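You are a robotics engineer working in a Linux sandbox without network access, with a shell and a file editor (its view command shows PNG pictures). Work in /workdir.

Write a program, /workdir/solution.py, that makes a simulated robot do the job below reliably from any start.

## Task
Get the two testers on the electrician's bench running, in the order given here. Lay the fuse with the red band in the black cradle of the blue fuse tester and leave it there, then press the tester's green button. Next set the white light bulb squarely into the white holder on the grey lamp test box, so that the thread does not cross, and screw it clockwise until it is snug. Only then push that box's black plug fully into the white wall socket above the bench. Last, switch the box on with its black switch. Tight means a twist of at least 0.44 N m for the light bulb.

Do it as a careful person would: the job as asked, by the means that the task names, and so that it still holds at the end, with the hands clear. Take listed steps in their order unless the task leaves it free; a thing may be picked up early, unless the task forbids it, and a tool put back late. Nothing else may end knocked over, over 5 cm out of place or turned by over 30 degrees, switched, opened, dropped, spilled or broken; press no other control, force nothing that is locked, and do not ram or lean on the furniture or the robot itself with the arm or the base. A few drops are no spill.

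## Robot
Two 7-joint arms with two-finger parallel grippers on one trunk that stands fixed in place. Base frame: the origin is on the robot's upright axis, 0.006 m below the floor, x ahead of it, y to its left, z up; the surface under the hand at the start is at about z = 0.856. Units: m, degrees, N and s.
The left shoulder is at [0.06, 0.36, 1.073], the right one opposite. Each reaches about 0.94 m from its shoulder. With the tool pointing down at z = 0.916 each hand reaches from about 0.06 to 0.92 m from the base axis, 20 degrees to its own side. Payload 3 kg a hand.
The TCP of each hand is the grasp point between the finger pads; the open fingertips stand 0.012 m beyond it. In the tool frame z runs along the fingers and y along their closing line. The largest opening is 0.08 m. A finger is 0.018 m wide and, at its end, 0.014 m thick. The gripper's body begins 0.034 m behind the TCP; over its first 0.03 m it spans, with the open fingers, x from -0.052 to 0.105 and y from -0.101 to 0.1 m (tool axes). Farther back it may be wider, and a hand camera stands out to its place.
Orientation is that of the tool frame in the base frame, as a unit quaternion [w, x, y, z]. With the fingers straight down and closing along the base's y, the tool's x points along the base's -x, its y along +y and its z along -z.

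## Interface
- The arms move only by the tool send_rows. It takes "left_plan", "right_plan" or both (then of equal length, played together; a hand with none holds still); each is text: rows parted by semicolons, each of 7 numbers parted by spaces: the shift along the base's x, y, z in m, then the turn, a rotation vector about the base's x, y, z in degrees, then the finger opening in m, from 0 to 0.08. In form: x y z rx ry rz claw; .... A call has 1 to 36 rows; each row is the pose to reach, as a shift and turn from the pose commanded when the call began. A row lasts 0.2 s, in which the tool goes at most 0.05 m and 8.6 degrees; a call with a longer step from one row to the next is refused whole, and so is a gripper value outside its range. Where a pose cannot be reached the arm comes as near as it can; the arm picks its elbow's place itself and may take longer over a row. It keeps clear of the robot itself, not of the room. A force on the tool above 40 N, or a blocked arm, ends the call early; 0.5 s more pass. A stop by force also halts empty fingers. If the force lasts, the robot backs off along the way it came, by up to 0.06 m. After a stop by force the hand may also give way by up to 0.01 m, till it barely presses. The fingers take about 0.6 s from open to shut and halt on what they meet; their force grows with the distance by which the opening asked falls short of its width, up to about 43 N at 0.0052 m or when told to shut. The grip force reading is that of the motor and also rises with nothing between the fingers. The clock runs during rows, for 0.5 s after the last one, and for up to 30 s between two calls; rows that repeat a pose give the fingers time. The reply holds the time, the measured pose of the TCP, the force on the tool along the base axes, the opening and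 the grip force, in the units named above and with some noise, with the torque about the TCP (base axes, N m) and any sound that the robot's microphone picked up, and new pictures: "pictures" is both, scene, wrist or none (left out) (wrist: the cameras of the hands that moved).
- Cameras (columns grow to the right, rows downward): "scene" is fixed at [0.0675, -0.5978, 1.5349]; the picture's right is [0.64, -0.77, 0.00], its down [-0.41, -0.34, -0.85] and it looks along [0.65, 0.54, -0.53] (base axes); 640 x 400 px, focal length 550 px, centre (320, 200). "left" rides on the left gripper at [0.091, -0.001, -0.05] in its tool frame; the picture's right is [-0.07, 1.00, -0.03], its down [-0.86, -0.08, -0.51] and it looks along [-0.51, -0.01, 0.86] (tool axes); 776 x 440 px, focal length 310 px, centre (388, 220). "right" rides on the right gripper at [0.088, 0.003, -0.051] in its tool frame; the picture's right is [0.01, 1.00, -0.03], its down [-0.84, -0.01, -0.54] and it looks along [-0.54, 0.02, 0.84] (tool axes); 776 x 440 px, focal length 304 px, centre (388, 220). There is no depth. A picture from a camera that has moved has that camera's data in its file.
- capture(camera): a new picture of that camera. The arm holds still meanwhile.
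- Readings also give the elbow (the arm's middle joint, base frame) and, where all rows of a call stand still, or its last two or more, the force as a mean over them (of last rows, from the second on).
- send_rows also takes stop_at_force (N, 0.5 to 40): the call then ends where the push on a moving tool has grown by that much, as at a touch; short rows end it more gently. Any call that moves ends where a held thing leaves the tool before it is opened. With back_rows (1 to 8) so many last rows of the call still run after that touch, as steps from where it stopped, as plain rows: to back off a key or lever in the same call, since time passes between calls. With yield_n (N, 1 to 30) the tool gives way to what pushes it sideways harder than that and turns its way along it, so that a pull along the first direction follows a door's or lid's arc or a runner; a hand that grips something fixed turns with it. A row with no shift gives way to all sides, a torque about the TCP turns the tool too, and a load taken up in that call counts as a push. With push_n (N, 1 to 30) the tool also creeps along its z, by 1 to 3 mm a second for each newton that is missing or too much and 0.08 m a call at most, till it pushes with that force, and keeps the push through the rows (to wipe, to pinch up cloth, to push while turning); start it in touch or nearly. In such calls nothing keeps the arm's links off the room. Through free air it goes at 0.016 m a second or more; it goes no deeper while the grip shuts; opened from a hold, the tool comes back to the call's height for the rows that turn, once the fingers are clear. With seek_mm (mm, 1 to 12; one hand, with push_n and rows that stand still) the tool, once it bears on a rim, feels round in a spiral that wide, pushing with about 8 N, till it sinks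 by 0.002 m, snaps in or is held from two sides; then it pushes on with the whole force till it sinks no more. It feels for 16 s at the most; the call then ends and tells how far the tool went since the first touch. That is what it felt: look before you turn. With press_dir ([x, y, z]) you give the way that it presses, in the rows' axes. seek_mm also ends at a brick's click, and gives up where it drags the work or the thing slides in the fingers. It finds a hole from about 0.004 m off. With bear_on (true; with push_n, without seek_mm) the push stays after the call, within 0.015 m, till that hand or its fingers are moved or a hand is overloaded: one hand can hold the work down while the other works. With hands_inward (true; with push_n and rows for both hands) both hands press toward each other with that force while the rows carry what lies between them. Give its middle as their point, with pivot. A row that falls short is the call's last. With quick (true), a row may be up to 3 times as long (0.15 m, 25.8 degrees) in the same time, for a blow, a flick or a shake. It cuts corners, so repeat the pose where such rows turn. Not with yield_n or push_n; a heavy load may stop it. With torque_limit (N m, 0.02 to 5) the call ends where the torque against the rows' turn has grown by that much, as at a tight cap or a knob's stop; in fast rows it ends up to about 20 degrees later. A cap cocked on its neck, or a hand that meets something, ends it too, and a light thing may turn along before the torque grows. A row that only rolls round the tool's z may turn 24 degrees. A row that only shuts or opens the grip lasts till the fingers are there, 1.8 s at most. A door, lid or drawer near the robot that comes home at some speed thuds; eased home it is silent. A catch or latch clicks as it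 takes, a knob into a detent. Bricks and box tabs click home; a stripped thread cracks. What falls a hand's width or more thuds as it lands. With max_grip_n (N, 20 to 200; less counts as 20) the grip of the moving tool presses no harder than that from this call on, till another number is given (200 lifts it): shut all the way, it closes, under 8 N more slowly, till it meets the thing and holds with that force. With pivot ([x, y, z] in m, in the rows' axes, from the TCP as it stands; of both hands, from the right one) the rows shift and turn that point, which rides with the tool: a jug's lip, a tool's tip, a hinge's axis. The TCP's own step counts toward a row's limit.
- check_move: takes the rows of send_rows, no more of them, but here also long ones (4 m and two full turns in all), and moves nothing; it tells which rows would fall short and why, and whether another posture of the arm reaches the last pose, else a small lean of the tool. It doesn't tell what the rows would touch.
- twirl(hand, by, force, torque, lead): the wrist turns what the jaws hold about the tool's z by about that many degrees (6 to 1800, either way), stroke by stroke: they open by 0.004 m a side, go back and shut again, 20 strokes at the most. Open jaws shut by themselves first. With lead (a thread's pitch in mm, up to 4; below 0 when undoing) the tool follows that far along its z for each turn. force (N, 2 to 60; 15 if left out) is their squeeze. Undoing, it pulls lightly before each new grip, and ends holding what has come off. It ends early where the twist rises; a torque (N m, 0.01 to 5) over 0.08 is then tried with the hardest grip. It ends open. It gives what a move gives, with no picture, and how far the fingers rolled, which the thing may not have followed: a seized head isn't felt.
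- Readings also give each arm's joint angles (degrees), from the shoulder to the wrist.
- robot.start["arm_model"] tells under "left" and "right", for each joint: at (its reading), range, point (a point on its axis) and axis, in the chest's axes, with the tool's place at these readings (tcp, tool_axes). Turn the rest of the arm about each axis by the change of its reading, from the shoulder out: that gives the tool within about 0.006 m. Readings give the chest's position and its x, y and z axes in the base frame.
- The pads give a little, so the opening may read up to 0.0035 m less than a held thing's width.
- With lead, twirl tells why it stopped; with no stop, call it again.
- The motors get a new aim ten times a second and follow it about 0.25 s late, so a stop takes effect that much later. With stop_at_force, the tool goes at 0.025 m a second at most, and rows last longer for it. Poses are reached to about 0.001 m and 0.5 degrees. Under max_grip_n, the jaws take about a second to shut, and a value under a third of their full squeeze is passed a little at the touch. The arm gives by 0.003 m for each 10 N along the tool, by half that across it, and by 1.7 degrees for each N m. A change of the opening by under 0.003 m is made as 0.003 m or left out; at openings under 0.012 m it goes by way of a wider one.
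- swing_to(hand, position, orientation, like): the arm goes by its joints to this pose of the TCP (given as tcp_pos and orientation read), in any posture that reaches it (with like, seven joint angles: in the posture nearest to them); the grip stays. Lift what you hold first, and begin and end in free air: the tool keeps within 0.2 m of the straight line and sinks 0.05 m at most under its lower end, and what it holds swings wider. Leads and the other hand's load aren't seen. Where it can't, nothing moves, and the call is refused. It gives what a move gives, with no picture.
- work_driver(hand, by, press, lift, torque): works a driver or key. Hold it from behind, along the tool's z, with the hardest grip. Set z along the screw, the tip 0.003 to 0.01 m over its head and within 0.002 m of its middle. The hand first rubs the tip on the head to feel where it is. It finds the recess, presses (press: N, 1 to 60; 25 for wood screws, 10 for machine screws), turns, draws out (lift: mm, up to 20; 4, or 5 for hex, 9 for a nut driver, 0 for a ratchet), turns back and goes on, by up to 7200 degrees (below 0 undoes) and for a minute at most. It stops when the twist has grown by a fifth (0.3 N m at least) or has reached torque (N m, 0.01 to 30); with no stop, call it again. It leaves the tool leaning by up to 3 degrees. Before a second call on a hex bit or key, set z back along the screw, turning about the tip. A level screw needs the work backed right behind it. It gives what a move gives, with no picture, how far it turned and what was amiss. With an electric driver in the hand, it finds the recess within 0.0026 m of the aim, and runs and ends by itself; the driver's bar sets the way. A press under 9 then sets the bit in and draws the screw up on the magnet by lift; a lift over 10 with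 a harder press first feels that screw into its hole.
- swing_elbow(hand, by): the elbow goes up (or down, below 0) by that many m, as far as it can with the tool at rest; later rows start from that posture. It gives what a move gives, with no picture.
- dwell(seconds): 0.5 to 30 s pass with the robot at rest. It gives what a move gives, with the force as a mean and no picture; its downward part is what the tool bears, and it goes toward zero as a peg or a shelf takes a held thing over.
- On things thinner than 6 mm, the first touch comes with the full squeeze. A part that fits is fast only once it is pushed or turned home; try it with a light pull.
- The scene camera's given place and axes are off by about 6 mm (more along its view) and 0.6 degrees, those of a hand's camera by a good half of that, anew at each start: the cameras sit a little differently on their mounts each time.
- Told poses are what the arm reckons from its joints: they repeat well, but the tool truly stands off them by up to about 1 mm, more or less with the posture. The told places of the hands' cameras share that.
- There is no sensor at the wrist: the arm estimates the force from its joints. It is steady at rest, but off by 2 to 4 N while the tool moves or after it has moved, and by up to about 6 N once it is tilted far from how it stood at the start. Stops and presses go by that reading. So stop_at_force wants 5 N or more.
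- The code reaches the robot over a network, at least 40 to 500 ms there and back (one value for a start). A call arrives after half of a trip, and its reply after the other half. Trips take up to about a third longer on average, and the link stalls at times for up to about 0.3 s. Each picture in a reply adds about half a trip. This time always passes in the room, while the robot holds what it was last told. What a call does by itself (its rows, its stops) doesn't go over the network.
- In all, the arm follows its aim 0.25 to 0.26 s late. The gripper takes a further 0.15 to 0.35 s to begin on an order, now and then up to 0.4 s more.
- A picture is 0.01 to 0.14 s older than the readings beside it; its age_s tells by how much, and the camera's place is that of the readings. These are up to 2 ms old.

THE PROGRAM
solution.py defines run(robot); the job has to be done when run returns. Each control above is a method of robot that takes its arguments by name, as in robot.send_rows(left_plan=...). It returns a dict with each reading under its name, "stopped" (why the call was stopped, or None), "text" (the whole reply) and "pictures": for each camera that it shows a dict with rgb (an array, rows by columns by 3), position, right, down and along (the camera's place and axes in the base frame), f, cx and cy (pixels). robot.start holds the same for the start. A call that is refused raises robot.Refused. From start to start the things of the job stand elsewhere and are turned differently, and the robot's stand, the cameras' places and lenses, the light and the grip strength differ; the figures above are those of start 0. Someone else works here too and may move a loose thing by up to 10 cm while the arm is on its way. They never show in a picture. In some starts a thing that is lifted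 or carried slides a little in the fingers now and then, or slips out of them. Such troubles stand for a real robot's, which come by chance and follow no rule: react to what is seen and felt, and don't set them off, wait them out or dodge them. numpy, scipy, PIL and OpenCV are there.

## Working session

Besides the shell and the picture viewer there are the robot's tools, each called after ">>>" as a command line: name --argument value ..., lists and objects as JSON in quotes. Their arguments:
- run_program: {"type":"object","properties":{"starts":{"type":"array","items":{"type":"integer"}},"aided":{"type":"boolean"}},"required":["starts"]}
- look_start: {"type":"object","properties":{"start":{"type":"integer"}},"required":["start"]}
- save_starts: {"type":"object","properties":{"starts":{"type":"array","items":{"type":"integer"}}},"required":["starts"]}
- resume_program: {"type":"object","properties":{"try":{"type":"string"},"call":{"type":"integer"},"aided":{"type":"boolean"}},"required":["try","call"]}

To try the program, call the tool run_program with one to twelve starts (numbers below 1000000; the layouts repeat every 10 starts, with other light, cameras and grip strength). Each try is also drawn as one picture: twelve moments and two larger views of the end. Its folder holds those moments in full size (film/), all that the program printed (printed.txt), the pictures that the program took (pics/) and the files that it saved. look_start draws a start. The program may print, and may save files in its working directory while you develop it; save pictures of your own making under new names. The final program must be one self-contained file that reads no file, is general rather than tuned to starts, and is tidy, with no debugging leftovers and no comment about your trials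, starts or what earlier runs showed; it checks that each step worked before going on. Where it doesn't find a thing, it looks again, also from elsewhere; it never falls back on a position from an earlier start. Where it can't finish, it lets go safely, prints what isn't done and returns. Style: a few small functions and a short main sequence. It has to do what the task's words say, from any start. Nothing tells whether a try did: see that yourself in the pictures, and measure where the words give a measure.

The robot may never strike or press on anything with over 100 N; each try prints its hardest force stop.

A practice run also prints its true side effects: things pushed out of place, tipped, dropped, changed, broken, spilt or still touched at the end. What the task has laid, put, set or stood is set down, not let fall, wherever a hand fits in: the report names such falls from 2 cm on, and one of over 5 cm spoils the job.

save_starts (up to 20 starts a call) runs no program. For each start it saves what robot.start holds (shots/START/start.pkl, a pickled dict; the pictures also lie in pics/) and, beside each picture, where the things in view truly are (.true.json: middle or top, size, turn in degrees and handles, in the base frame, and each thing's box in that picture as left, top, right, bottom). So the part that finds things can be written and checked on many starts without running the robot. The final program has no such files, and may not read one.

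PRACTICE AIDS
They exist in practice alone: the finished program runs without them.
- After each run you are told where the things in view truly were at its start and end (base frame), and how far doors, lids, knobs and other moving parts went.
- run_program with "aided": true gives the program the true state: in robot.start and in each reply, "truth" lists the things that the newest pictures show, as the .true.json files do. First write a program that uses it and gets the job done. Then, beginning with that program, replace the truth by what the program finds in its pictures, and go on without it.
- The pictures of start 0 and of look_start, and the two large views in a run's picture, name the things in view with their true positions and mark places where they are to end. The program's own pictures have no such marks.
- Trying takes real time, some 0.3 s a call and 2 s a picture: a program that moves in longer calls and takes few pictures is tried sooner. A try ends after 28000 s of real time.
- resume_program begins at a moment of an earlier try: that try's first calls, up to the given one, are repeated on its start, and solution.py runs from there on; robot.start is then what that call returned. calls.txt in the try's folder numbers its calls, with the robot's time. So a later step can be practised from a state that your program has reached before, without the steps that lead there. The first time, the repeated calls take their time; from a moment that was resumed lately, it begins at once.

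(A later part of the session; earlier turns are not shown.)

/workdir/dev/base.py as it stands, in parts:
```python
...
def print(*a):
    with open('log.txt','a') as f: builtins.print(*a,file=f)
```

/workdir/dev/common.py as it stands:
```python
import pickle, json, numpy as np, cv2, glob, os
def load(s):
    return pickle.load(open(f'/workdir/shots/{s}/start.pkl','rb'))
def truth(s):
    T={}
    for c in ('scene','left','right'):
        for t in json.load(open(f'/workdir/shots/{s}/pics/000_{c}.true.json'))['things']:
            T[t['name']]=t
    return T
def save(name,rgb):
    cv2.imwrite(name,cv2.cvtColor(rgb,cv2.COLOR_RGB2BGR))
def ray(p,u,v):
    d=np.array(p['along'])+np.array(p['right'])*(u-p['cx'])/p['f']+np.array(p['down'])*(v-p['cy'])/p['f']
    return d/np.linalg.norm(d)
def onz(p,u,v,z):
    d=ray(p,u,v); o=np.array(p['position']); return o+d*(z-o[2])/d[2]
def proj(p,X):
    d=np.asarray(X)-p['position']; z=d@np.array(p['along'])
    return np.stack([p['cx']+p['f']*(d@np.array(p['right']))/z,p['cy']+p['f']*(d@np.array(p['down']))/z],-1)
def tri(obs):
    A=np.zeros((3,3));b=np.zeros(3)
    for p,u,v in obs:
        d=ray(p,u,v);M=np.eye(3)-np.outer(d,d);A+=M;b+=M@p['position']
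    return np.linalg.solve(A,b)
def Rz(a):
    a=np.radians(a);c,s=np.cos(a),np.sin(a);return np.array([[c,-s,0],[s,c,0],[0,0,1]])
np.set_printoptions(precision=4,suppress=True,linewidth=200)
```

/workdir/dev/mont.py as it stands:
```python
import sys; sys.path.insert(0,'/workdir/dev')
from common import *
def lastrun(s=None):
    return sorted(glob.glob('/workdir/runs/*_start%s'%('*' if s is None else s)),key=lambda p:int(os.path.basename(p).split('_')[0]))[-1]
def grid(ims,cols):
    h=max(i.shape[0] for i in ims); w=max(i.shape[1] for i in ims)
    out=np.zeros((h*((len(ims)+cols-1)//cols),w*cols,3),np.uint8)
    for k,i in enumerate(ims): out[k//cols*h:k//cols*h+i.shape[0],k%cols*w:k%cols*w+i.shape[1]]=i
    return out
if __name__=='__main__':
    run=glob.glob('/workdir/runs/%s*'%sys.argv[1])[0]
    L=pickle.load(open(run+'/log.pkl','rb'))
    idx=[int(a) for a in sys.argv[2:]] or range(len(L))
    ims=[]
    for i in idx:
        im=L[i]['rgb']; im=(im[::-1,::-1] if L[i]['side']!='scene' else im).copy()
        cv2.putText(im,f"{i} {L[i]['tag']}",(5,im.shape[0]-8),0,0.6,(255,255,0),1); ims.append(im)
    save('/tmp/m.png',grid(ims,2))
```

>>> run_program --starts '[9]' --aided true

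```text
start 9: the program ran to its end; ended at 35 s after 24 calls; force stops 0; side effects: none; picture: runs/013_start9/film.png
truly, at the start (base frame, m): red fuse middle [0.49, 0.092, 0.859], turned -26.0 degrees; fuse cradle top [0.342, 0.275, 0.892], turned -83.0 degrees; fuse test button middle [0.432, 0.241, 0.896], slid to -0.0 (shut 0.0, open 0.004); lamp test box middle [0.623, -0.19, 0.898], turned -80.0 degrees; lamp test box plug middle [0.803, -0.444, 0.872], turned 161.0 degrees; lamp test box socket middle [0.847, -0.318, 1.02], turned -84.0 degrees; lamp test switch middle [0.551, -0.253, 0.88], turned to -0.0 degrees (shut 0.0, open 50.0); caps drawer middle [0.702, 0.169, 1.308], slid to 0.0255 (shut 0.0, open 0.128); bushes packet middle [0.696, 0.068, 1.24], turned -88.0 degrees; couplers drawer middle [0.702, 0.169, 1.243], slid to 0.0252 (shut 0.0, open 0.128); blanks drawer middle [0.727, 0.172, 1.373], slid to 0.0 (shut 0.0, open 0.128); bushes drawer middle [0.713, 0.07, 1.243], slid to 0.0251 (shut 0.0, open 0.128); pins drawer middle [0.738, 0.073, 1.373], slid to 0.0 (shut 0.0, open 0.128); spares drawer middle [0.738, 0.073, 1.308], slid to -0.0 (shut 0.0, open 0.128); couplers packet middle [0.724, 0.172, 1.24], turned -80.0 degrees; buttons drawer middle [0.691, 0.269, 1.243], slid to 0.025 (shut 0.0, open 0.128)
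truly, at the end (base frame, m): red fuse middle [0.49, 0.092, 0.859], turned -26.0 degrees; fuse cradle top [0.342, 0.275, 0.892], turned -83.0 degrees; fuse test button middle [0.432, 0.241, 0.896], slid to -0.0 (shut 0.0, open 0.004); lamp test box middle [0.623, -0.19, 0.898], turned -80.0 degrees; lamp test box plug middle [0.803, -0.444, 0.872], turned 161.0 degrees; lamp test box socket middle [0.847, -0.318, 1.02], turned -84.0 degrees; lamp test switch middle [0.551, -0.254, 0.891], turned to 50.0 degrees (shut 0.0, open 50.0); double socket plate middle [0.443, -0.261, 0.864], turned -82.0 degrees; double socket plate middle [0.442, -0.26, 0.855], turned -85.0 degrees; double socket plate middle [0.34, -0.271, 0.864], turned -84.0 degrees; double socket plate middle [0.341, -0.27, 0.855], turned -88.0 degrees; single back box middle [0.407, -0.102, 0.868], turned -75.0 degrees; labels packet middle [0.663, 0.366, 1.24], turned -88.0 degrees; labels drawer middle [0.68, 0.368, 1.243], slid to 0.025 (shut 0.0, open 0.128); single back box middle [0.32, -0.112, 0.868], turned -81.0 degrees; buttons drawer middle [0.691, 0.269, 1.243], slid to 0.025 (shut 0.0, open 0.128)
truly, parts that move: fuse test button slides from 0 (shut) to 4 (open) mm: -0 at the start, -0 to -0 on the way, -0 at the end; lamp test switch turns from 0 (shut) to 50 (open) degrees: -0 at the start, -0 to 50 on the way, 50 at the end; caps drawer slides from 0 (shut) to 128 (open) mm: 25.5 at the start, 25.5 to 25.5 on the way, 25.5 at the end; couplers drawer slides from 0 (shut) to 128 (open) mm: 25.2 at the start, 25.2 to 25.2 on the way, 25.2 at the end; blanks drawer slides from 0 (shut) to 128 (open) mm: 0 at the start, 0 to 0 on the way, 0 at the end; bushes drawer slides from 0 (shut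) to 128 (open) mm: 25.1 at the start, 25.1 to 25.1 on the way, 25.1 at the end; pins drawer slides from 0 (shut) to 128 (open) mm: 0 at the start, 0 to 0 on the way, 0 at the end; spares drawer slides from 0 (shut) to 128 (open) mm: -0 at the start, -0 to -0 on the way, -0 at the end
```

```bash
cd /workdir; dev/lg 013 300 | awk '!s[$0]++'; cd dev; python3 -c "
from mont import *
L=pickle.load(open(lastrun()+'/log.pkl','rb'))
ims=[]
for k in (0,1):
    p=L[k]; t,R,q=p['other']; print(q)
    a,b=np.meshgrid(np.arange(-0.15,0.15,0.0005),np.arange(-0.32,0.03,0.0005))
    Xs=t+a[...,None]*R[:,k]+b[...,None]*R[:,2]
    uv=proj(p,Xs).astype(np.float32); im=cv2.remap(p['rgb'],uv[...,0],uv[...,1],cv2.INTER_CUBIC)
    im[40::100,::2]=(0,255,0); im[::2,::100]=(0,255,0); im[640,:]=(255,0,0); ims.append(im)
ims.append(np.vstack([cv2.resize(L[i]['rgb'],(617,350)) for i in (2,4)]))
save('/tmp/m.png',grid(ims,3))"
```

```text
 right t 17.3 p [ 0.498 -0.262 0.9167] F [0.4 0.9 0.2] M [-0.13 -0.13 -0.21] w 0.0304 g 0.1 q [ 87.9 -50.8 -91.4 156.2 -133.7 36.8 -87. ] stop None
 lamp test box {[0.623, -0.19, 0.898], 'yaw': -80.0, 'tilt': 0, [0.85, 0.945]}
 lamp test switch {[0.551, -0.253, 0.88], 'now': -0.0}
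at right t 20.5 p [ 0.5405 -0.255 0.8748] F [ 0. -1.9 -0.2] M [ 0.07 -0.14 -0.07] w 0.0304 g 0.2 q [ 101.5 -54.8 -103.4 147.4 -139.8 38.9 -84.8] stop None
pinch right t 22.3 p [ 0.5404 -0.2558 0.8747] F [-0.1 -2.3 -0.8] M [ 0.11 -0.2 -0.06] w 0.0128 g 44.5 q [ 101.4 -54.8 -103.4 147.4 -139.9 38.8 -84.9] stop None
 lamp test switch {[0.551, -0.254, 0.88], 'now': 0.1}
-20 [-1. -1.5 -1.2] [ 0.04 -0.32 -0.21] 0.0128 3.5 0 [0.623, -0.19, 0.898] None
-15 [ 1.8 -2.9 -3.8] [ 0.12 -0.32 -0.21] 0.0128 8.2 0 [0.623, -0.19, 0.898] None
-10 [-1.4 0.3 -3.8] [ 0.12 -0.28 -0.36] 0.0128 12.7 0 [0.623, -0.19, 0.898] None
-5 [ 0.2 0.9 -2.9] [-0.04 -0.29 -0.36] 0.0128 17.2 0 [0.623, -0.19, 0.898] None
0 [-0.9 1.2 -5.7] [-0.24 -0.19 -0.36] 0.0128 22.0 0 [0.623, -0.19, 0.898] None
5 [-2.4 0.6 -3.6] [-0.19 -0.06 -0.17] 0.0128 26.9 0 [0.623, -0.191, 0.898] None
10 [-0.6 -0.4 -1.8] [-0.18 -0.01 -0.1 ] 0.0128 32.4 0 [0.623, -0.191, 0.898] None
15 [-2.1 -2.4 -1.3] [-0.06 0.03 -0.15] 0.0128 37.6 0 [0.623, -0.191, 0.898] None
20 [-2.7 -0.2 -0.5] [-0.27 0.14 -0.07] 0.0128 42.9 0 [0.623, -0.19, 0.898] None
 {'stopped': None, 't': 33.1, 'heard': 'click'}
 lamp test switch {[0.551, -0.254, 0.891], 'now': 50.0}
[  7.  -25.7  12.5 125.2   5.4  80.1  17.4]
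[ 22.6 -25.   -0.2 125.2  -0.2  80.  -67.6]
```

View /tmp/m.png

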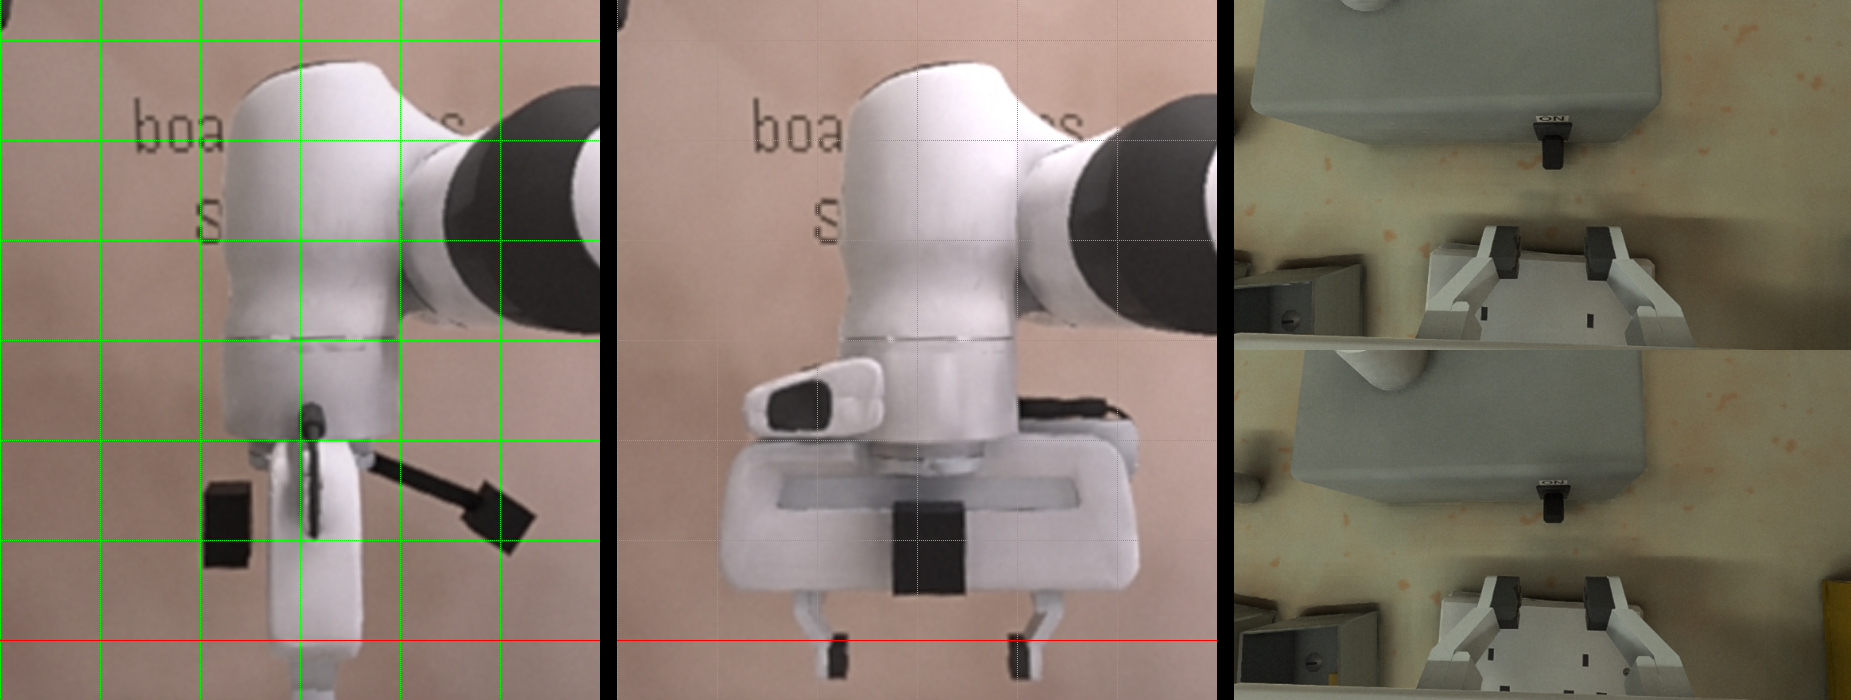

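```bash
cd /workdir
mkdir -p dev/src; cat > dev/src/a_head.py <<'E'
"""Test a fuse, then fit a bulb into the lamp test box, plug the box in and switch it on.

Poses are 4 x 4 matrices in the base frame. Things are found by fitting their outlines
to the hand cameras' pictures; moves are chosen against a simple model of the room.
"""
from collections import namedtuple
from itertools import combinations, product

import cv2
import numpy as np
from scipy import ndimage
from scipy.optimize import least_squares
from scipy.spatial.transform import Rotation


class Failed(Exception):
    """An attempt at a step did not work."""


# ---------------------------------------------------------------- geometry

def pose(place=(0, 0, 0), axes=np.eye(3)):
    matrix = np.eye(4)
    matrix[:3, :3], matrix[:3, 3] = axes, place
    return matrix


def shift(x=0.0, y=0.0, z=0.0):
    return pose((x, y, z))


def turn(x=0.0, y=0.0, z=0.0):
    """A turn by a rotation vector in degrees."""
    return pose(axes=cv2.Rodrigues(np.radians([x, y, z]))[0])


def lean(heading, pitch=0.0, roll=0.0):
    """The tool pointing down, its fingers raised by pitch toward the heading."""
    return turn(z=heading) @ turn(y=180 - pitch) @ turn(z=roll)


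def place(frame):
    return frame[:3, 3]


def heading(vector):
    return np.degrees(np.arctan2(vector[1], vector[0]))


def apply(frame, points):
    return np.asarray(points) @ frame[:3, :3].T + frame[:3, 3]


def inverse(frame):
    return pose(-frame[:3, :3].T @ frame[:3, 3], frame[:3, :3].T)


def length(vectors):
    return np.linalg.norm(vectors, axis=-1)


def difference(start, end):
    """The shift and the rotation vector (degrees) that lead from start to end."""
    spin = Rotation.from_matrix(end[:3, :3] @ start[:3, :3].T).as_rotvec(degrees=True)
    return place(end) - place(start), spin


def line(poses, step=0.03, angle=8.0):
    """Closely spaced poses along straight lines through the given ones, the first left out."""
    path = []
    for start, end in zip(poses, poses[1:]):
        move, spin = difference(start, end)
        count = int(max(length(move) / step, length(spin) / angle)) + 1
        path += [pose(place(start) + part * move, (turn(*part * spin) @ start)[:3, :3])
                 for part in np.arange(1, count + 1) / count]
    return path


def lattice(low, high, spacing=1.0):
    """Points that fill a block, its corners among them."""
    axes = [np.linspace(a, b, int((b - a) / spacing) + 2) for a, b in zip(low, high)]
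    return np.array(list(product(*axes)))


def lathe(profile, sides=24):
    """Points on a body of revolution about z, from (radius, height) pairs."""
    angles = (np.arange(sides) + 0.5) * 2 * np.pi / sides
    return np.array([(r * np.cos(a), r * np.sin(a), z) for r, z in profile for a in angles])


def rounded(low, high, radius):
    """Points on the corners of a block with rounded edges."""
    middle, half = np.add(low, high) / 2, np.subtract(high, low) / 2
    octant = lattice((0, 0, 0), (1, 1, 1), 2)[1:]
    corner = half - radius + radius * octant / length(octant)[:, None]
    return np.vstack([middle + signs * corner for signs in product((-1, 1), repeat=3)])


E
cat > dev/src/c_arm.py <<'E'
# ---------------------------------------------------------------- clearance

def balls(points, radius=0.0):
    return np.c_[points, np.full(len(points), radius)]


HAND = np.vstack([
    balls(lattice((-0.01, -0.092, -0.1), (0.01, 0.092, -0.044), 0.024), 0.009),
    balls(lattice((-0.052, -0.016, -0.085), (-0.032, 0.016, -0.044))),
    balls([(0.093, 0, -0.068), (0.06, 0, -0.085)], 0.021),
    balls([(-0.04, -0.04, -0.127), (-0.055, -0.055, -0.127)], 0.028),
    balls([(0, 0, z) for z in np.linspace(-0.265, -0.125, 6)], 0.048)])
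FINGER_TIP = lattice((-0.009, 0, -0.012), (0.009, 0.014, 0.012))
FINGER_ROOT = lattice((-0.01, 0.008, -0.04), (0.01, 0.026, -0.02))


def fingers(opening, shape):
    one = shape + (0, opening / 2, 0)
    return [one, one * (1, -1, 1)]


def hand_balls(path, opening):
    shape = np.vstack([HAND, balls(np.vstack(fingers(opening, FINGER_ROOT)))])
    return np.vstack([np.c_[apply(tool, shape[:, :3]), shape[:, 3]] for tool in path])


def clearance(spheres, blocks):
    """The smallest gap between spheres (x, y, z, radius) and blocks (frame, low, high)."""
    gaps = [1.0]
    for frame, low, high in blocks:
        local = apply(inverse(frame), spheres[:, :3])
        out = np.maximum(low - local, local - high)
        gaps.append(np.min(length(np.maximum(out, 0)) + np.minimum(out.max(1), 0) - spheres[:, 3]))
    return min(gaps)


def hand_clearance(path, opening, blocks):
    """The gap that the hand keeps along a path; the fingertips may come closer."""
    tips = np.vstack(fingers(opening, FINGER_TIP))
    tips = balls(np.vstack([apply(tool, tips) for tool in path]))
    return min(clearance(hand_balls(path, opening), blocks), 4 * clearance(tips, blocks))


# ---------------------------------------------------------------- arms

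Option = namedtuple("Option", "cost poses opening")
EASY_POSTURE = np.radians([0, 20, 0, 100, 0, 55, 0])
POSTURE_SPREAD = np.radians([50, 20, 60, 20, 150, 40, 170])


class Chain:
    """An arm's kinematics; joint angles are in radians."""

    def __init__(self, model, chest):
        self.zero = np.radians(model["at"])
        self.low, self.high = np.radians(model["range"]).T
        self.points = apply(chest, model["point"])
        self.axes = np.array(model["axis"]) @ chest[:3, :3].T
        self.axes /= length(self.axes)[:, None]
        self.tool = chest @ pose(model["tcp"], np.transpose(model["tool_axes"]))

    def forward(self, joints):
        """The tool's pose, a point on each joint's axis, and the axes."""
        frame, points, axes = np.eye(4), [], []
        for point, axis, angle in zip(self.points, self.axes, joints - self.zero):
            points.append(apply(frame, point))
            axes.append(frame[:3, :3] @ axis)
            spin = cv2.Rodrigues(axis * angle)[0]
            frame = frame @ pose(point - spin @ point, spin)
        return frame @ self.tool, np.array(points), np.array(axes)

    def solve(self, goal, joints, rounds=30):
        """A posture near the given one that reaches the goal, or None."""
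        for _ in range(rounds):
            tool, points, axes = self.forward(joints)
            move, spin = difference(tool, goal)
            error = np.r_[move, np.radians(spin)]
            if length(error) < 5e-4:
                return joints
            jacobian = np.c_[np.cross(axes, place(tool) - points), axes].T
            change = jacobian.T @ np.linalg.solve(jacobian @ jacobian.T + 1e-4 * np.eye(6), error)
            joints = joints + change / max(1, np.abs(change).max() / 0.4)
            joints = np.clip(joints, self.low + 0.06, self.high - 0.06)
        return None

    def follow(self, path, joints):
        """The postures that the arm passes along a path, or None if it can't follow it."""
        postures = [joints]
        for goal in path:
            joints = self.solve(goal, joints, rounds=8)
            if joints is None or np.abs(joints - postures[-1]).max() > 0.5:
                return None
            postures.append(joints)
        return np.array(postures)

    def limbs(self, joints):
        """Spheres round the elbow, the forearm and the wrist."""
        _, points, axes = self.forward(joints)
        elbow, wrist = points[3], points[5]
        forearm = np.linspace(elbow, wrist, 6)
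        return np.vstack([balls(forearm, 0.075), balls(wrist + np.outer((-0.07, 0.07), axes[5]), 0.055)])

    def strain(self, postures):
        """A cost that grows near joint limits, near full stretch and with joint travel."""
        slack = np.minimum(postures - self.low, self.high - postures).min(0)
        slack[3] = min(slack[3], postures[:, 3].min() - 0.6)
        awkward = np.abs(postures - EASY_POSTURE)[:, [0, 2, 4]].mean()
        travel = np.abs(np.diff(postures, axis=0)).sum()
        return 3 * np.maximum(0.3 - slack, 0).sum() + 0.5 * awkward + 0.03 * travel


class Arm:
    """One arm with its gripper and its camera."""

    def __init__(self, robot, side):
        self.robot, self.side = robot, side
        chest = pose(robot.start["chest position"], np.transpose(robot.start["chest axes"]))
        self.chain = Chain(robot.start["arm_model"][side], chest)
        self.random = np.random.default_rng(0)
        self.camera_error = np.eye(4)
        self.opening = 0.08
        self.sounds = ""
        self.read(robot.start)

    def read(self, reply):
        """Take over the readings of a reply; tell whether its call ran to its end."""
        w, x, y, z = reply[self.side + "_orientation"]
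        self.tool = pose(reply[self.side + "_tcp_pos"], Rotation.from_quat([x, y, z, w]).as_matrix())
        self.joints = np.radians(reply[self.side + "_joint angles"])
        self.width = reply[self.side + "_gripper_width"]
        self.force = np.array(reply[self.side + "_contact_force"])
        self.moment = np.array(reply[self.side + "_moment"])
        self.sounds += str(reply.get("heard", ""))
        return not reply["stopped"]

    def play(self, path, **limits):
        for first in range(0, len(path), 36):
            rows = [np.r_[(*difference(self.tool, goal), self.opening)] for goal in path[first:first + 36]]
            plan = "; ".join(" ".join(f"{value:.5f}" for value in row) for row in rows)
            if not self.read(self.robot.send_rows(**{self.side + "_plan": plan}, **limits)):
                return False
        return True

    def move(self, *poses, step=0.03, angle=7.0):
        """Go through the poses in straight lines."""
        if not self.play(line([self.tool, *poses], step, angle)):
            raise Failed(f"the {self.side} hand was stopped on its way")

    def feel(self, goal, force, step=0.002):
        """Go slowly toward the goal; tell whether a touch ended the move."""
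        return not self.play(line([self.tool, goal], step), stop_at_force=force)

    def grip(self, opening):
        self.opening = opening
        self.play([self.tool] * 4)
        return self.width

    def look(self):
        picture = self.robot.capture(camera=self.side)["pictures"][self.side]
        return View(picture, self.tool, self.width, self.camera_error)

    def body(self, postures):
        """Spheres round the hand and the arm in these postures."""
        path = [self.chain.forward(joints)[0] for joints in postures]
        return np.vstack([hand_balls(path, self.width), balls([place(tool) for tool in path], 0.015),
                          *map(self.chain.limbs, postures)])

    def postures(self, goal):
        """Various postures that reach the goal."""
        seeds = EASY_POSTURE + POSTURE_SPREAD * self.random.uniform(-1, 1, (12, 7))
        found = (self.chain.solve(goal, seed) for seed in [self.joints, EASY_POSTURE, *seeds])
        return [joints for joints in found if joints is not None]

    def choose(self, options, blocks, from_here=False, wanted=0.02):
        """The best option that is in reach and keeps clear, with the posture to begin it in."""
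        ranked = []
        for option in options:
            poses = [self.tool, *option.poses] if from_here else option.poses
            path = line(poses) if from_here else [poses[0], *line(poses)]
            gap = hand_clearance(path, option.opening, blocks)
            if gap > 0.1 * wanted:
                ranked.append((option.cost + 3 * max(0, 1 - gap / wanted) ** 2, option, path))
        best, best_cost, tried = None, np.inf, 0
        for cost, option, path in sorted(ranked, key=lambda entry: entry[0]):
            tried += best is not None
            if cost + 0.4 > best_cost or tried > 12:
                break
            for start in [self.joints] if from_here else self.postures(path[0]):
                postures = self.chain.follow(path, start)
                if postures is None:
                    continue
                total = cost + self.chain.strain(postures) + 0.03 * np.abs(start - self.joints).sum()
                if total < best_cost and clearance(np.vstack([*map(self.chain.limbs, postures)]), blocks) > 0.005:
                    best, best_cost = (option, start), total
        if best is None:
            raise Failed(f"the {self.side} hand finds no clear way")
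        return best

    def route(self, goal, blocks):
        """Postures between which the joints can swing freely, from here to the goal posture."""
        ends = (self.joints, goal)
        needed = min(0.025, *(clearance(self.body([joints]), blocks) - 0.004 for joints in ends))
        for attempt in range(80):
            stops = []
            for joints in ends if attempt else ():
                reach = min(1, 0.2 + attempt / 15)
                aside = reach * self.random.uniform((-0.35, -0.15, 0), (0, 0.15, 0.25))
                stops.append(self.chain.solve(shift(*aside) @ self.chain.forward(joints)[0], joints))
            stops = [self.joints, *(joints for joints in stops if joints is not None), goal]
            if clearance(self.body(joint_line(stops, 0.06)), blocks) >= needed:
                return joint_line(stops, 0.9)
        raise Failed(f"the {self.side} arm finds no clear way")

    def begin(self, options, blocks, wanted=0.02):
        """Choose one of the options and swing to its first pose."""
        option, posture = self.choose(options, blocks, wanted=wanted)
        for joints in self.route(posture, blocks):
            tool = self.chain.forward(joints)[0]
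            x, y, z, w = Rotation.from_matrix(tool[:3, :3]).as_quat().tolist()
            if not self.read(self.robot.swing_to(hand=self.side, position=place(tool).tolist(),
                                                 orientation=[w, x, y, z], like=np.degrees(joints).tolist())):
                raise Failed(f"the {self.side} arm was stopped on its way")
        if option.opening != self.opening:
            self.grip(option.opening)
        return option


def joint_line(stops, step):
    """Postures at most a step apart through the given ones, the first left out."""
    return [joints for start, end in zip(stops, stops[1:])
            for joints in np.linspace(start, end, int(np.abs(end - start).max() / step) + 2)[1:]]


E
cat > dev/src/b_vision.py <<'E'
class View:
    def __init__(self, picture, tool, width, error): pass
E
cat > dev/dbg.py <<'E'

# ---- debug hooks (development only)
import pickle, builtins, time
np.set_printoptions(precision=4,suppress=True,linewidth=200)
LOG=[]; TRUTH={}
def log(*a):
    with open('log.txt','a') as f: builtins.print(*a,file=f)
class Spy:
    def __init__(s,robot):
        s.r=robot; s.start=robot.start; s.Refused=robot.Refused; s.n=0; s.last=robot.start; s.tag=''
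        s.truth(robot.start)
        if 'arm_model' not in s.start: s.start['arm_model']=pickle.load(open('/workdir/shots/0/start.pkl','rb'))['arm_model']
        for c,p in robot.start.get('pictures',{}).items(): s.keep(c,p)
    def truth(s,r):
        for t in r.get('truth') or []: TRUTH[t['name']]=t
    def keep(s,c,p):
        e=dict(p); e.update(side=c,tag=f'{s.n} {s.tag}',truth=dict(TRUTH),reply={k:v for k,v in s.last.items() if k not in('pictures','truth','text')}); LOG.append(e)
    def __getattr__(s,name):
        def call(**kw):
            s.n+=1
            try: r=getattr(s.r,name)(**kw)
            except s.Refused as e: log(s.n,name,'REFUSED',e,kw if name!='send_rows' else ''); raise
            s.truth(r)
            if 't' in r: s.last=r
            for c,p in r.get('pictures',{}).items(): s.keep(c,p); log(f'.{s.n} picture {len(LOG)-1}')
            if 't' in r:
                side=kw.get('hand') or ('left' if 'left_plan' in kw else 'right')
                q=np.array(r[side+'_joint angles'])
                lim={k:v for k,v in kw.items() if k not in('left_plan','right_plan','hand','position','orientation','like')}
                log(('!' if r['stopped'] or r.get('heard') else '.')+str(s.n),name,side[0],'t',r['t'],r[side+'_tcp_pos'],'F',r[side+'_contact_force'],'M',r[side+'_moment'],'w',r[side+'_gripper_width'],'q',q.round().astype(int).tolist(),
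                    'dq %.1f'%np.abs(q-kw['like']).max() if 'like' in kw else '',lim or '',r.get('heard',''),(r['stopped'] or '')[:130])
            return r
        return call
_run=run
def run(robot):
    global SPY
    SPY=Spy(robot); t=time.process_time()
    try: _run(SPY)
    finally:
        pickle.dump(LOG,open('log.pkl','wb')); log('cpu',round(time.process_time()-t),'pictures',len(LOG))
E
cat > dev/e7.py <<'E'
def viewpoint(target,head,pitch,distance):
    return target@lean(head,pitch)@shift(0.42*distance-0.09,0,0.05-0.91*distance)
def run(robot):
    L,R=Arm(robot,'left'),Arm(robot,'right')
    so=TRUTH['lamp test box socket']; W=pose(so['centre'])@turn(z=so['yaw']+90)@shift(z=-0.17)
    blocks=[(W,np.array(a),np.array(b)) for a,b in [((-0.6,-0.4,-0.5),(0.1,1.0,0.11)),((0.02,-1,-1),(1,2,2)),((-2,-1,-1),(1,-0.5,2)),((-0.2,0.135,0.35),(0.1,0.77,0.64))]]
    def look(arm,p,head,pitch,d,tag):
        T=pose(p,W[:3,:3]); SPY.tag=tag
        arm.begin([Option(abs(a)/30+b/30+c*15,[viewpoint(T,head+a,pitch+b,d+c)],0.08) for a in(0,-15,15) for b in (0,15,30,45) for c in (0,0.05)],blocks,0.03); arm.look()
    for arm,y in((L,0.36),(R,-0.42)):
        SPY.tag='park'; arm.move(shift(0.36,y,1.25)@lean(-25 if y>0 else 0,15)); arm.look()
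    for arm,y,py in((L,0.55,0.36),(R,0.15,-0.42)):
        for x,head,pitch,d in((-0.35,0,-5,0.42),(-0.35,-55,5,0.34),(-0.4,-70,-25,0.32),(-0.45,0,-28,0.32),(-0.4,70,-25,0.32),(-0.35,55,5,0.34),(-0.3,0,20,0.36)):
            look(arm,apply(W,(x,y,0)),head,pitch,d,'survey')
        blocks[0][2][2]=0.07
        for n in (['red fuse','fuse cradle'] if arm is L else ['light bulb','lamp test box','lamp test box plug','lamp test box socket']):
            t=TRUTH.get(n)
            if t is None: log('no truth',n); continue
            p=np.array(t.get('centre') or t['top'])
            if n=='lamp test box': p=apply(pose(p)@turn(z=t['yaw']),(-0.04,0,0.047))
            for head in(-35,35): look(arm,p,head,40 if 'socket' in n else 20 if 'bulb' in n else 0,0.2,n)
        blocks[0][2][2]=0.11
        arm.begin([Option(0,[shift(0.36,py,1.25)@lean(0)],0.08)],blocks)
E
cat dev/src/[abc]_*.py dev/e7.py dev/dbg.py > solution.py
```

```text
(no output)
```

>>> run_program --starts '[4]' --aided true

```text
start 4: the program crashed; ended at 98 s after 61 calls; force stops 0; side effects: none; picture: runs/014_start4/film.png
truly, at the start (base frame, m): red fuse middle [0.409, 0.076, 0.849], turned -133.0 degrees; fuse cradle top [0.48, 0.271, 0.882], turned -85.0 degrees; fuse test button middle [0.568, 0.233, 0.886], slid to -0.0 (shut 0.0, open 0.004); lamp test box middle [0.839, -0.032, 0.888], turned -136.0 degrees; lamp test box plug middle [0.922, -0.267, 0.86], turned 19.0 degrees; lamp test box socket middle [0.964, -0.326, 1.01], turned -85.0 degrees; lamp test switch middle [0.746, -0.007, 0.869], turned to -0.0 degrees (shut 0.0, open 50.0); saddles drawer middle [0.882, -0.133, 1.297], slid to -0.0 (shut 0.0, open 0.128); markers drawer middle [0.882,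 -0.133, 1.232], slid to -0.0 (shut 0.0, open 0.128); earths drawer middle [0.882, -0.133, 1.362], slid to 0.0 (shut 0.0, open 0.128); lock rings packet middle [0.863, -0.037, 1.23], turned -74.0 degrees; blanks drawer middle [0.83, 0.164, 1.362], slid to 0.0254 (shut 0.0, open 0.128); crimps drawer middle [0.873, -0.033, 1.297], slid to 0.0 (shut 0.0, open 0.128); tails drawer middle [0.822, 0.264, 1.297], slid to 0.0252 (shut 0.0, open 0.128); ferrules drawer middle [0.831, 0.164, 1.427], slid to 0.0251 (shut 0.0, open 0.128); lock rings drawer middle [0.873, -0.033, 1.232], slid to 0.0 (shut 0.0, open 0.128)
truly, at the end (base frame, m): red fuse middle [0.409, 0.076, 0.849], turned -133.0 degrees; fuse cradle top [0.48, 0.271, 0.882], turned -85.0 degrees; fuse test button middle [0.568, 0.233, 0.886], slid to -0.0 (shut 0.0, open 0.004); lamp test box middle [0.839, -0.032, 0.888], turned -136.0 degrees; lamp test box plug middle [0.922, -0.267, 0.86], turned 19.0 degrees; lamp test box socket middle [0.964, -0.326, 1.01], turned -85.0 degrees; light bulb middle [0.654, 0.003, 0.894], turned 8.0 degrees; bushes drawer middle [0.865, 0.067, 1.232], slid to 0.0 (shut 0.0, open 0.128); junction box middle [0.803, 0.16, 0.854], turned -91.0 degrees; couplers drawer middle [0.856, 0.166, 1.232], slid to -0.0 (shut 0.0, open 0.128); lock rings drawer middle [0.873, -0.033, 1.232], slid to 0.0 (shut 0.0, open 0.128); junction box middle [0.892, 0.178, 0.854], turned -80.0 degrees; spares drawer middle [0.865, 0.067, 1.297], slid to -0.0 (shut 0.0, open 0.128); blue fuse middle [0.563, 0.083, 0.849], turned -71.0 degrees; junction box middle [0.785, 0.261, 0.854], turned -86.0 degrees; caps drawer middle [0.856, 0.166, 1.297], slid to -0.0 (shut 0.0, open 0.128)
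truly, parts that move: fuse test button slides from 0 (shut) to 4 (open) mm: -0 at the start, -0 to -0 on the way, -0 at the end; lamp test switch turns from 0 (shut) to 50 (open) degrees: -0 at the start, -0 to -0 on the way, -0 at the end; saddles drawer slides from 0 (shut) to 128 (open) mm: -0 at the start, -0 to -0 on the way, -0 at the end; markers drawer slides from 0 (shut) to 128 (open) mm: -0 at the start, -0 to -0 on the way, -0 at the end; earths drawer slides from 0 (shut) to 128 (open) mm: 0 at the start, 0 to 0 on the way, 0 at the end; blanks drawer slides from 0 (shut) to 128 (open) mm: 25.4 at the start, 25.4 to 25.4 on the way, 25.4 at the end; crimps drawer slides from 0 (shut) to 128 (open) mm: 0 at the start, 0 to 0 on the way, 0 at the end; tails drawer slides from 0 (shut) to 128 (open) mm: 25.2 at the start, 25.2 to 25.2 on the way, 25.2 at the end
Traceback (most recent call last):
  File "solution.py", line 394, in run
    try: _run(SPY)
         ~~~~^^^^^
  File "solution.py", line 354, in run
    for head in(-35,35): look(arm,p,head,40 if 'socket' in n else 20 if 'bulb' in n else 0,0.2,n)
                         ~~~~^^^^^^^^^^^^^^^^^^^^^^^^^^^^^^^^^^^^^^^^^^^^^^^^^^^^^^^^^^^^^^^^^^^^
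  File "solution.py", line 342, in look
    arm.begin([Option(abs(a)/30+b/30+c*15,[viewpoint(T,head+a,pitch+b,d+c)],0.08) for a in(0,-15,15) for b in (0,15,30,45) for c in (0,0.05)],blocks,0.03); arm.look()
    ~~~~~~~~~^^^^^^^^^^^^^^^^^^^^^^^^^^^^^^^^^^^^^^^^^^^^^^^^^^^^^^^^^^^^^^^^^^^^^^^^^^^^^^^^^^^^^^^^^^^^^^^^^^^^^^^^^^^^^^^^^^^^^^^^^^^^^^^^^^^^^^^^^^^^^
  File "solution.py", line 316, in begin
    option, posture = self.choose(options, blocks, wanted=wanted)
                      ~~~~~~~~~~~^^^^^^^^^^^^^^^^^^^^^^^^^^^^^^^^
  File "solution.py", line 296, in choose
    raise Failed(f"the {self.side} hand finds no clear way")
<run_path>.Failed: the right hand finds no clear way
```

```bash
cd /workdir; grep -v picture\  runs/014*/log.txt | sed 's/F .* q/q/' | cut -c1-200 | awk 'NR%3==0 || /REF|!|cpu|no truth/'
```

```text
.5 swing_to l t 9.2 [0.511, 0.1856, 1.1782] q [12, -12, 7, 115, 4, 81, 24] dq 0.6   
.10 swing_to l t 16.6 [0.5434, 0.1311, 1.0775] q [23, 10, 8, 102, -15, 89, -30] dq 1.8   
.15 swing_to l t 24.0 [0.5341, 0.2467, 1.0778] q [8, -8, -2, 128, 26, 67, 68] dq 2.2   
.20 swing_to l t 31.1 [0.4654, 0.1824, 1.0804] q [12, -28, 13, 150, -6, 40, 35] dq 0.2   
.25 swing_to l t 38.3 [0.4137, 0.0802, 0.9807] q [23, -10, 15, 144, 3, 45, 76] dq 0.9   
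.30 swing_to l t 46.4 [0.4848, 0.271, 1.0141] q [6, -15, 6, 144, 2, 51, 16] dq 1.6   
.34 swing_to r t 54.1 [0.5452, -0.2122, 1.1784] q [14, -7, 3, 110, 1, 82, 11] dq 0.3   
.39 swing_to r t 61.3 [0.5779, -0.267, 1.0773] q [4, 1, -2, 116, 24, 74, 58] dq 0.2   
.45 swing_to r t 71.0 [0.5651, -0.2711, 1.0936] q [6, -9, 3, 126, 5, 60, -54] dq 0.5   
.50 swing_to r t 79.2 [0.5736, -0.0991, 1.0722] q [20, -1, 9, 124, -13, 45, 48] dq 2.5   
.54 swing_to r t 86.5 [0.6238, -0.0226, 1.0199] q [15, 14, 16, 115, 0, 31, -10] dq 0.7   
.58 swing_to r t 92.9 [0.6035, 0.0333, 1.0719] q [40, 16, 1, 101, -30, 55, 62] dq 1.2   
cpu 2 pictures 26
```

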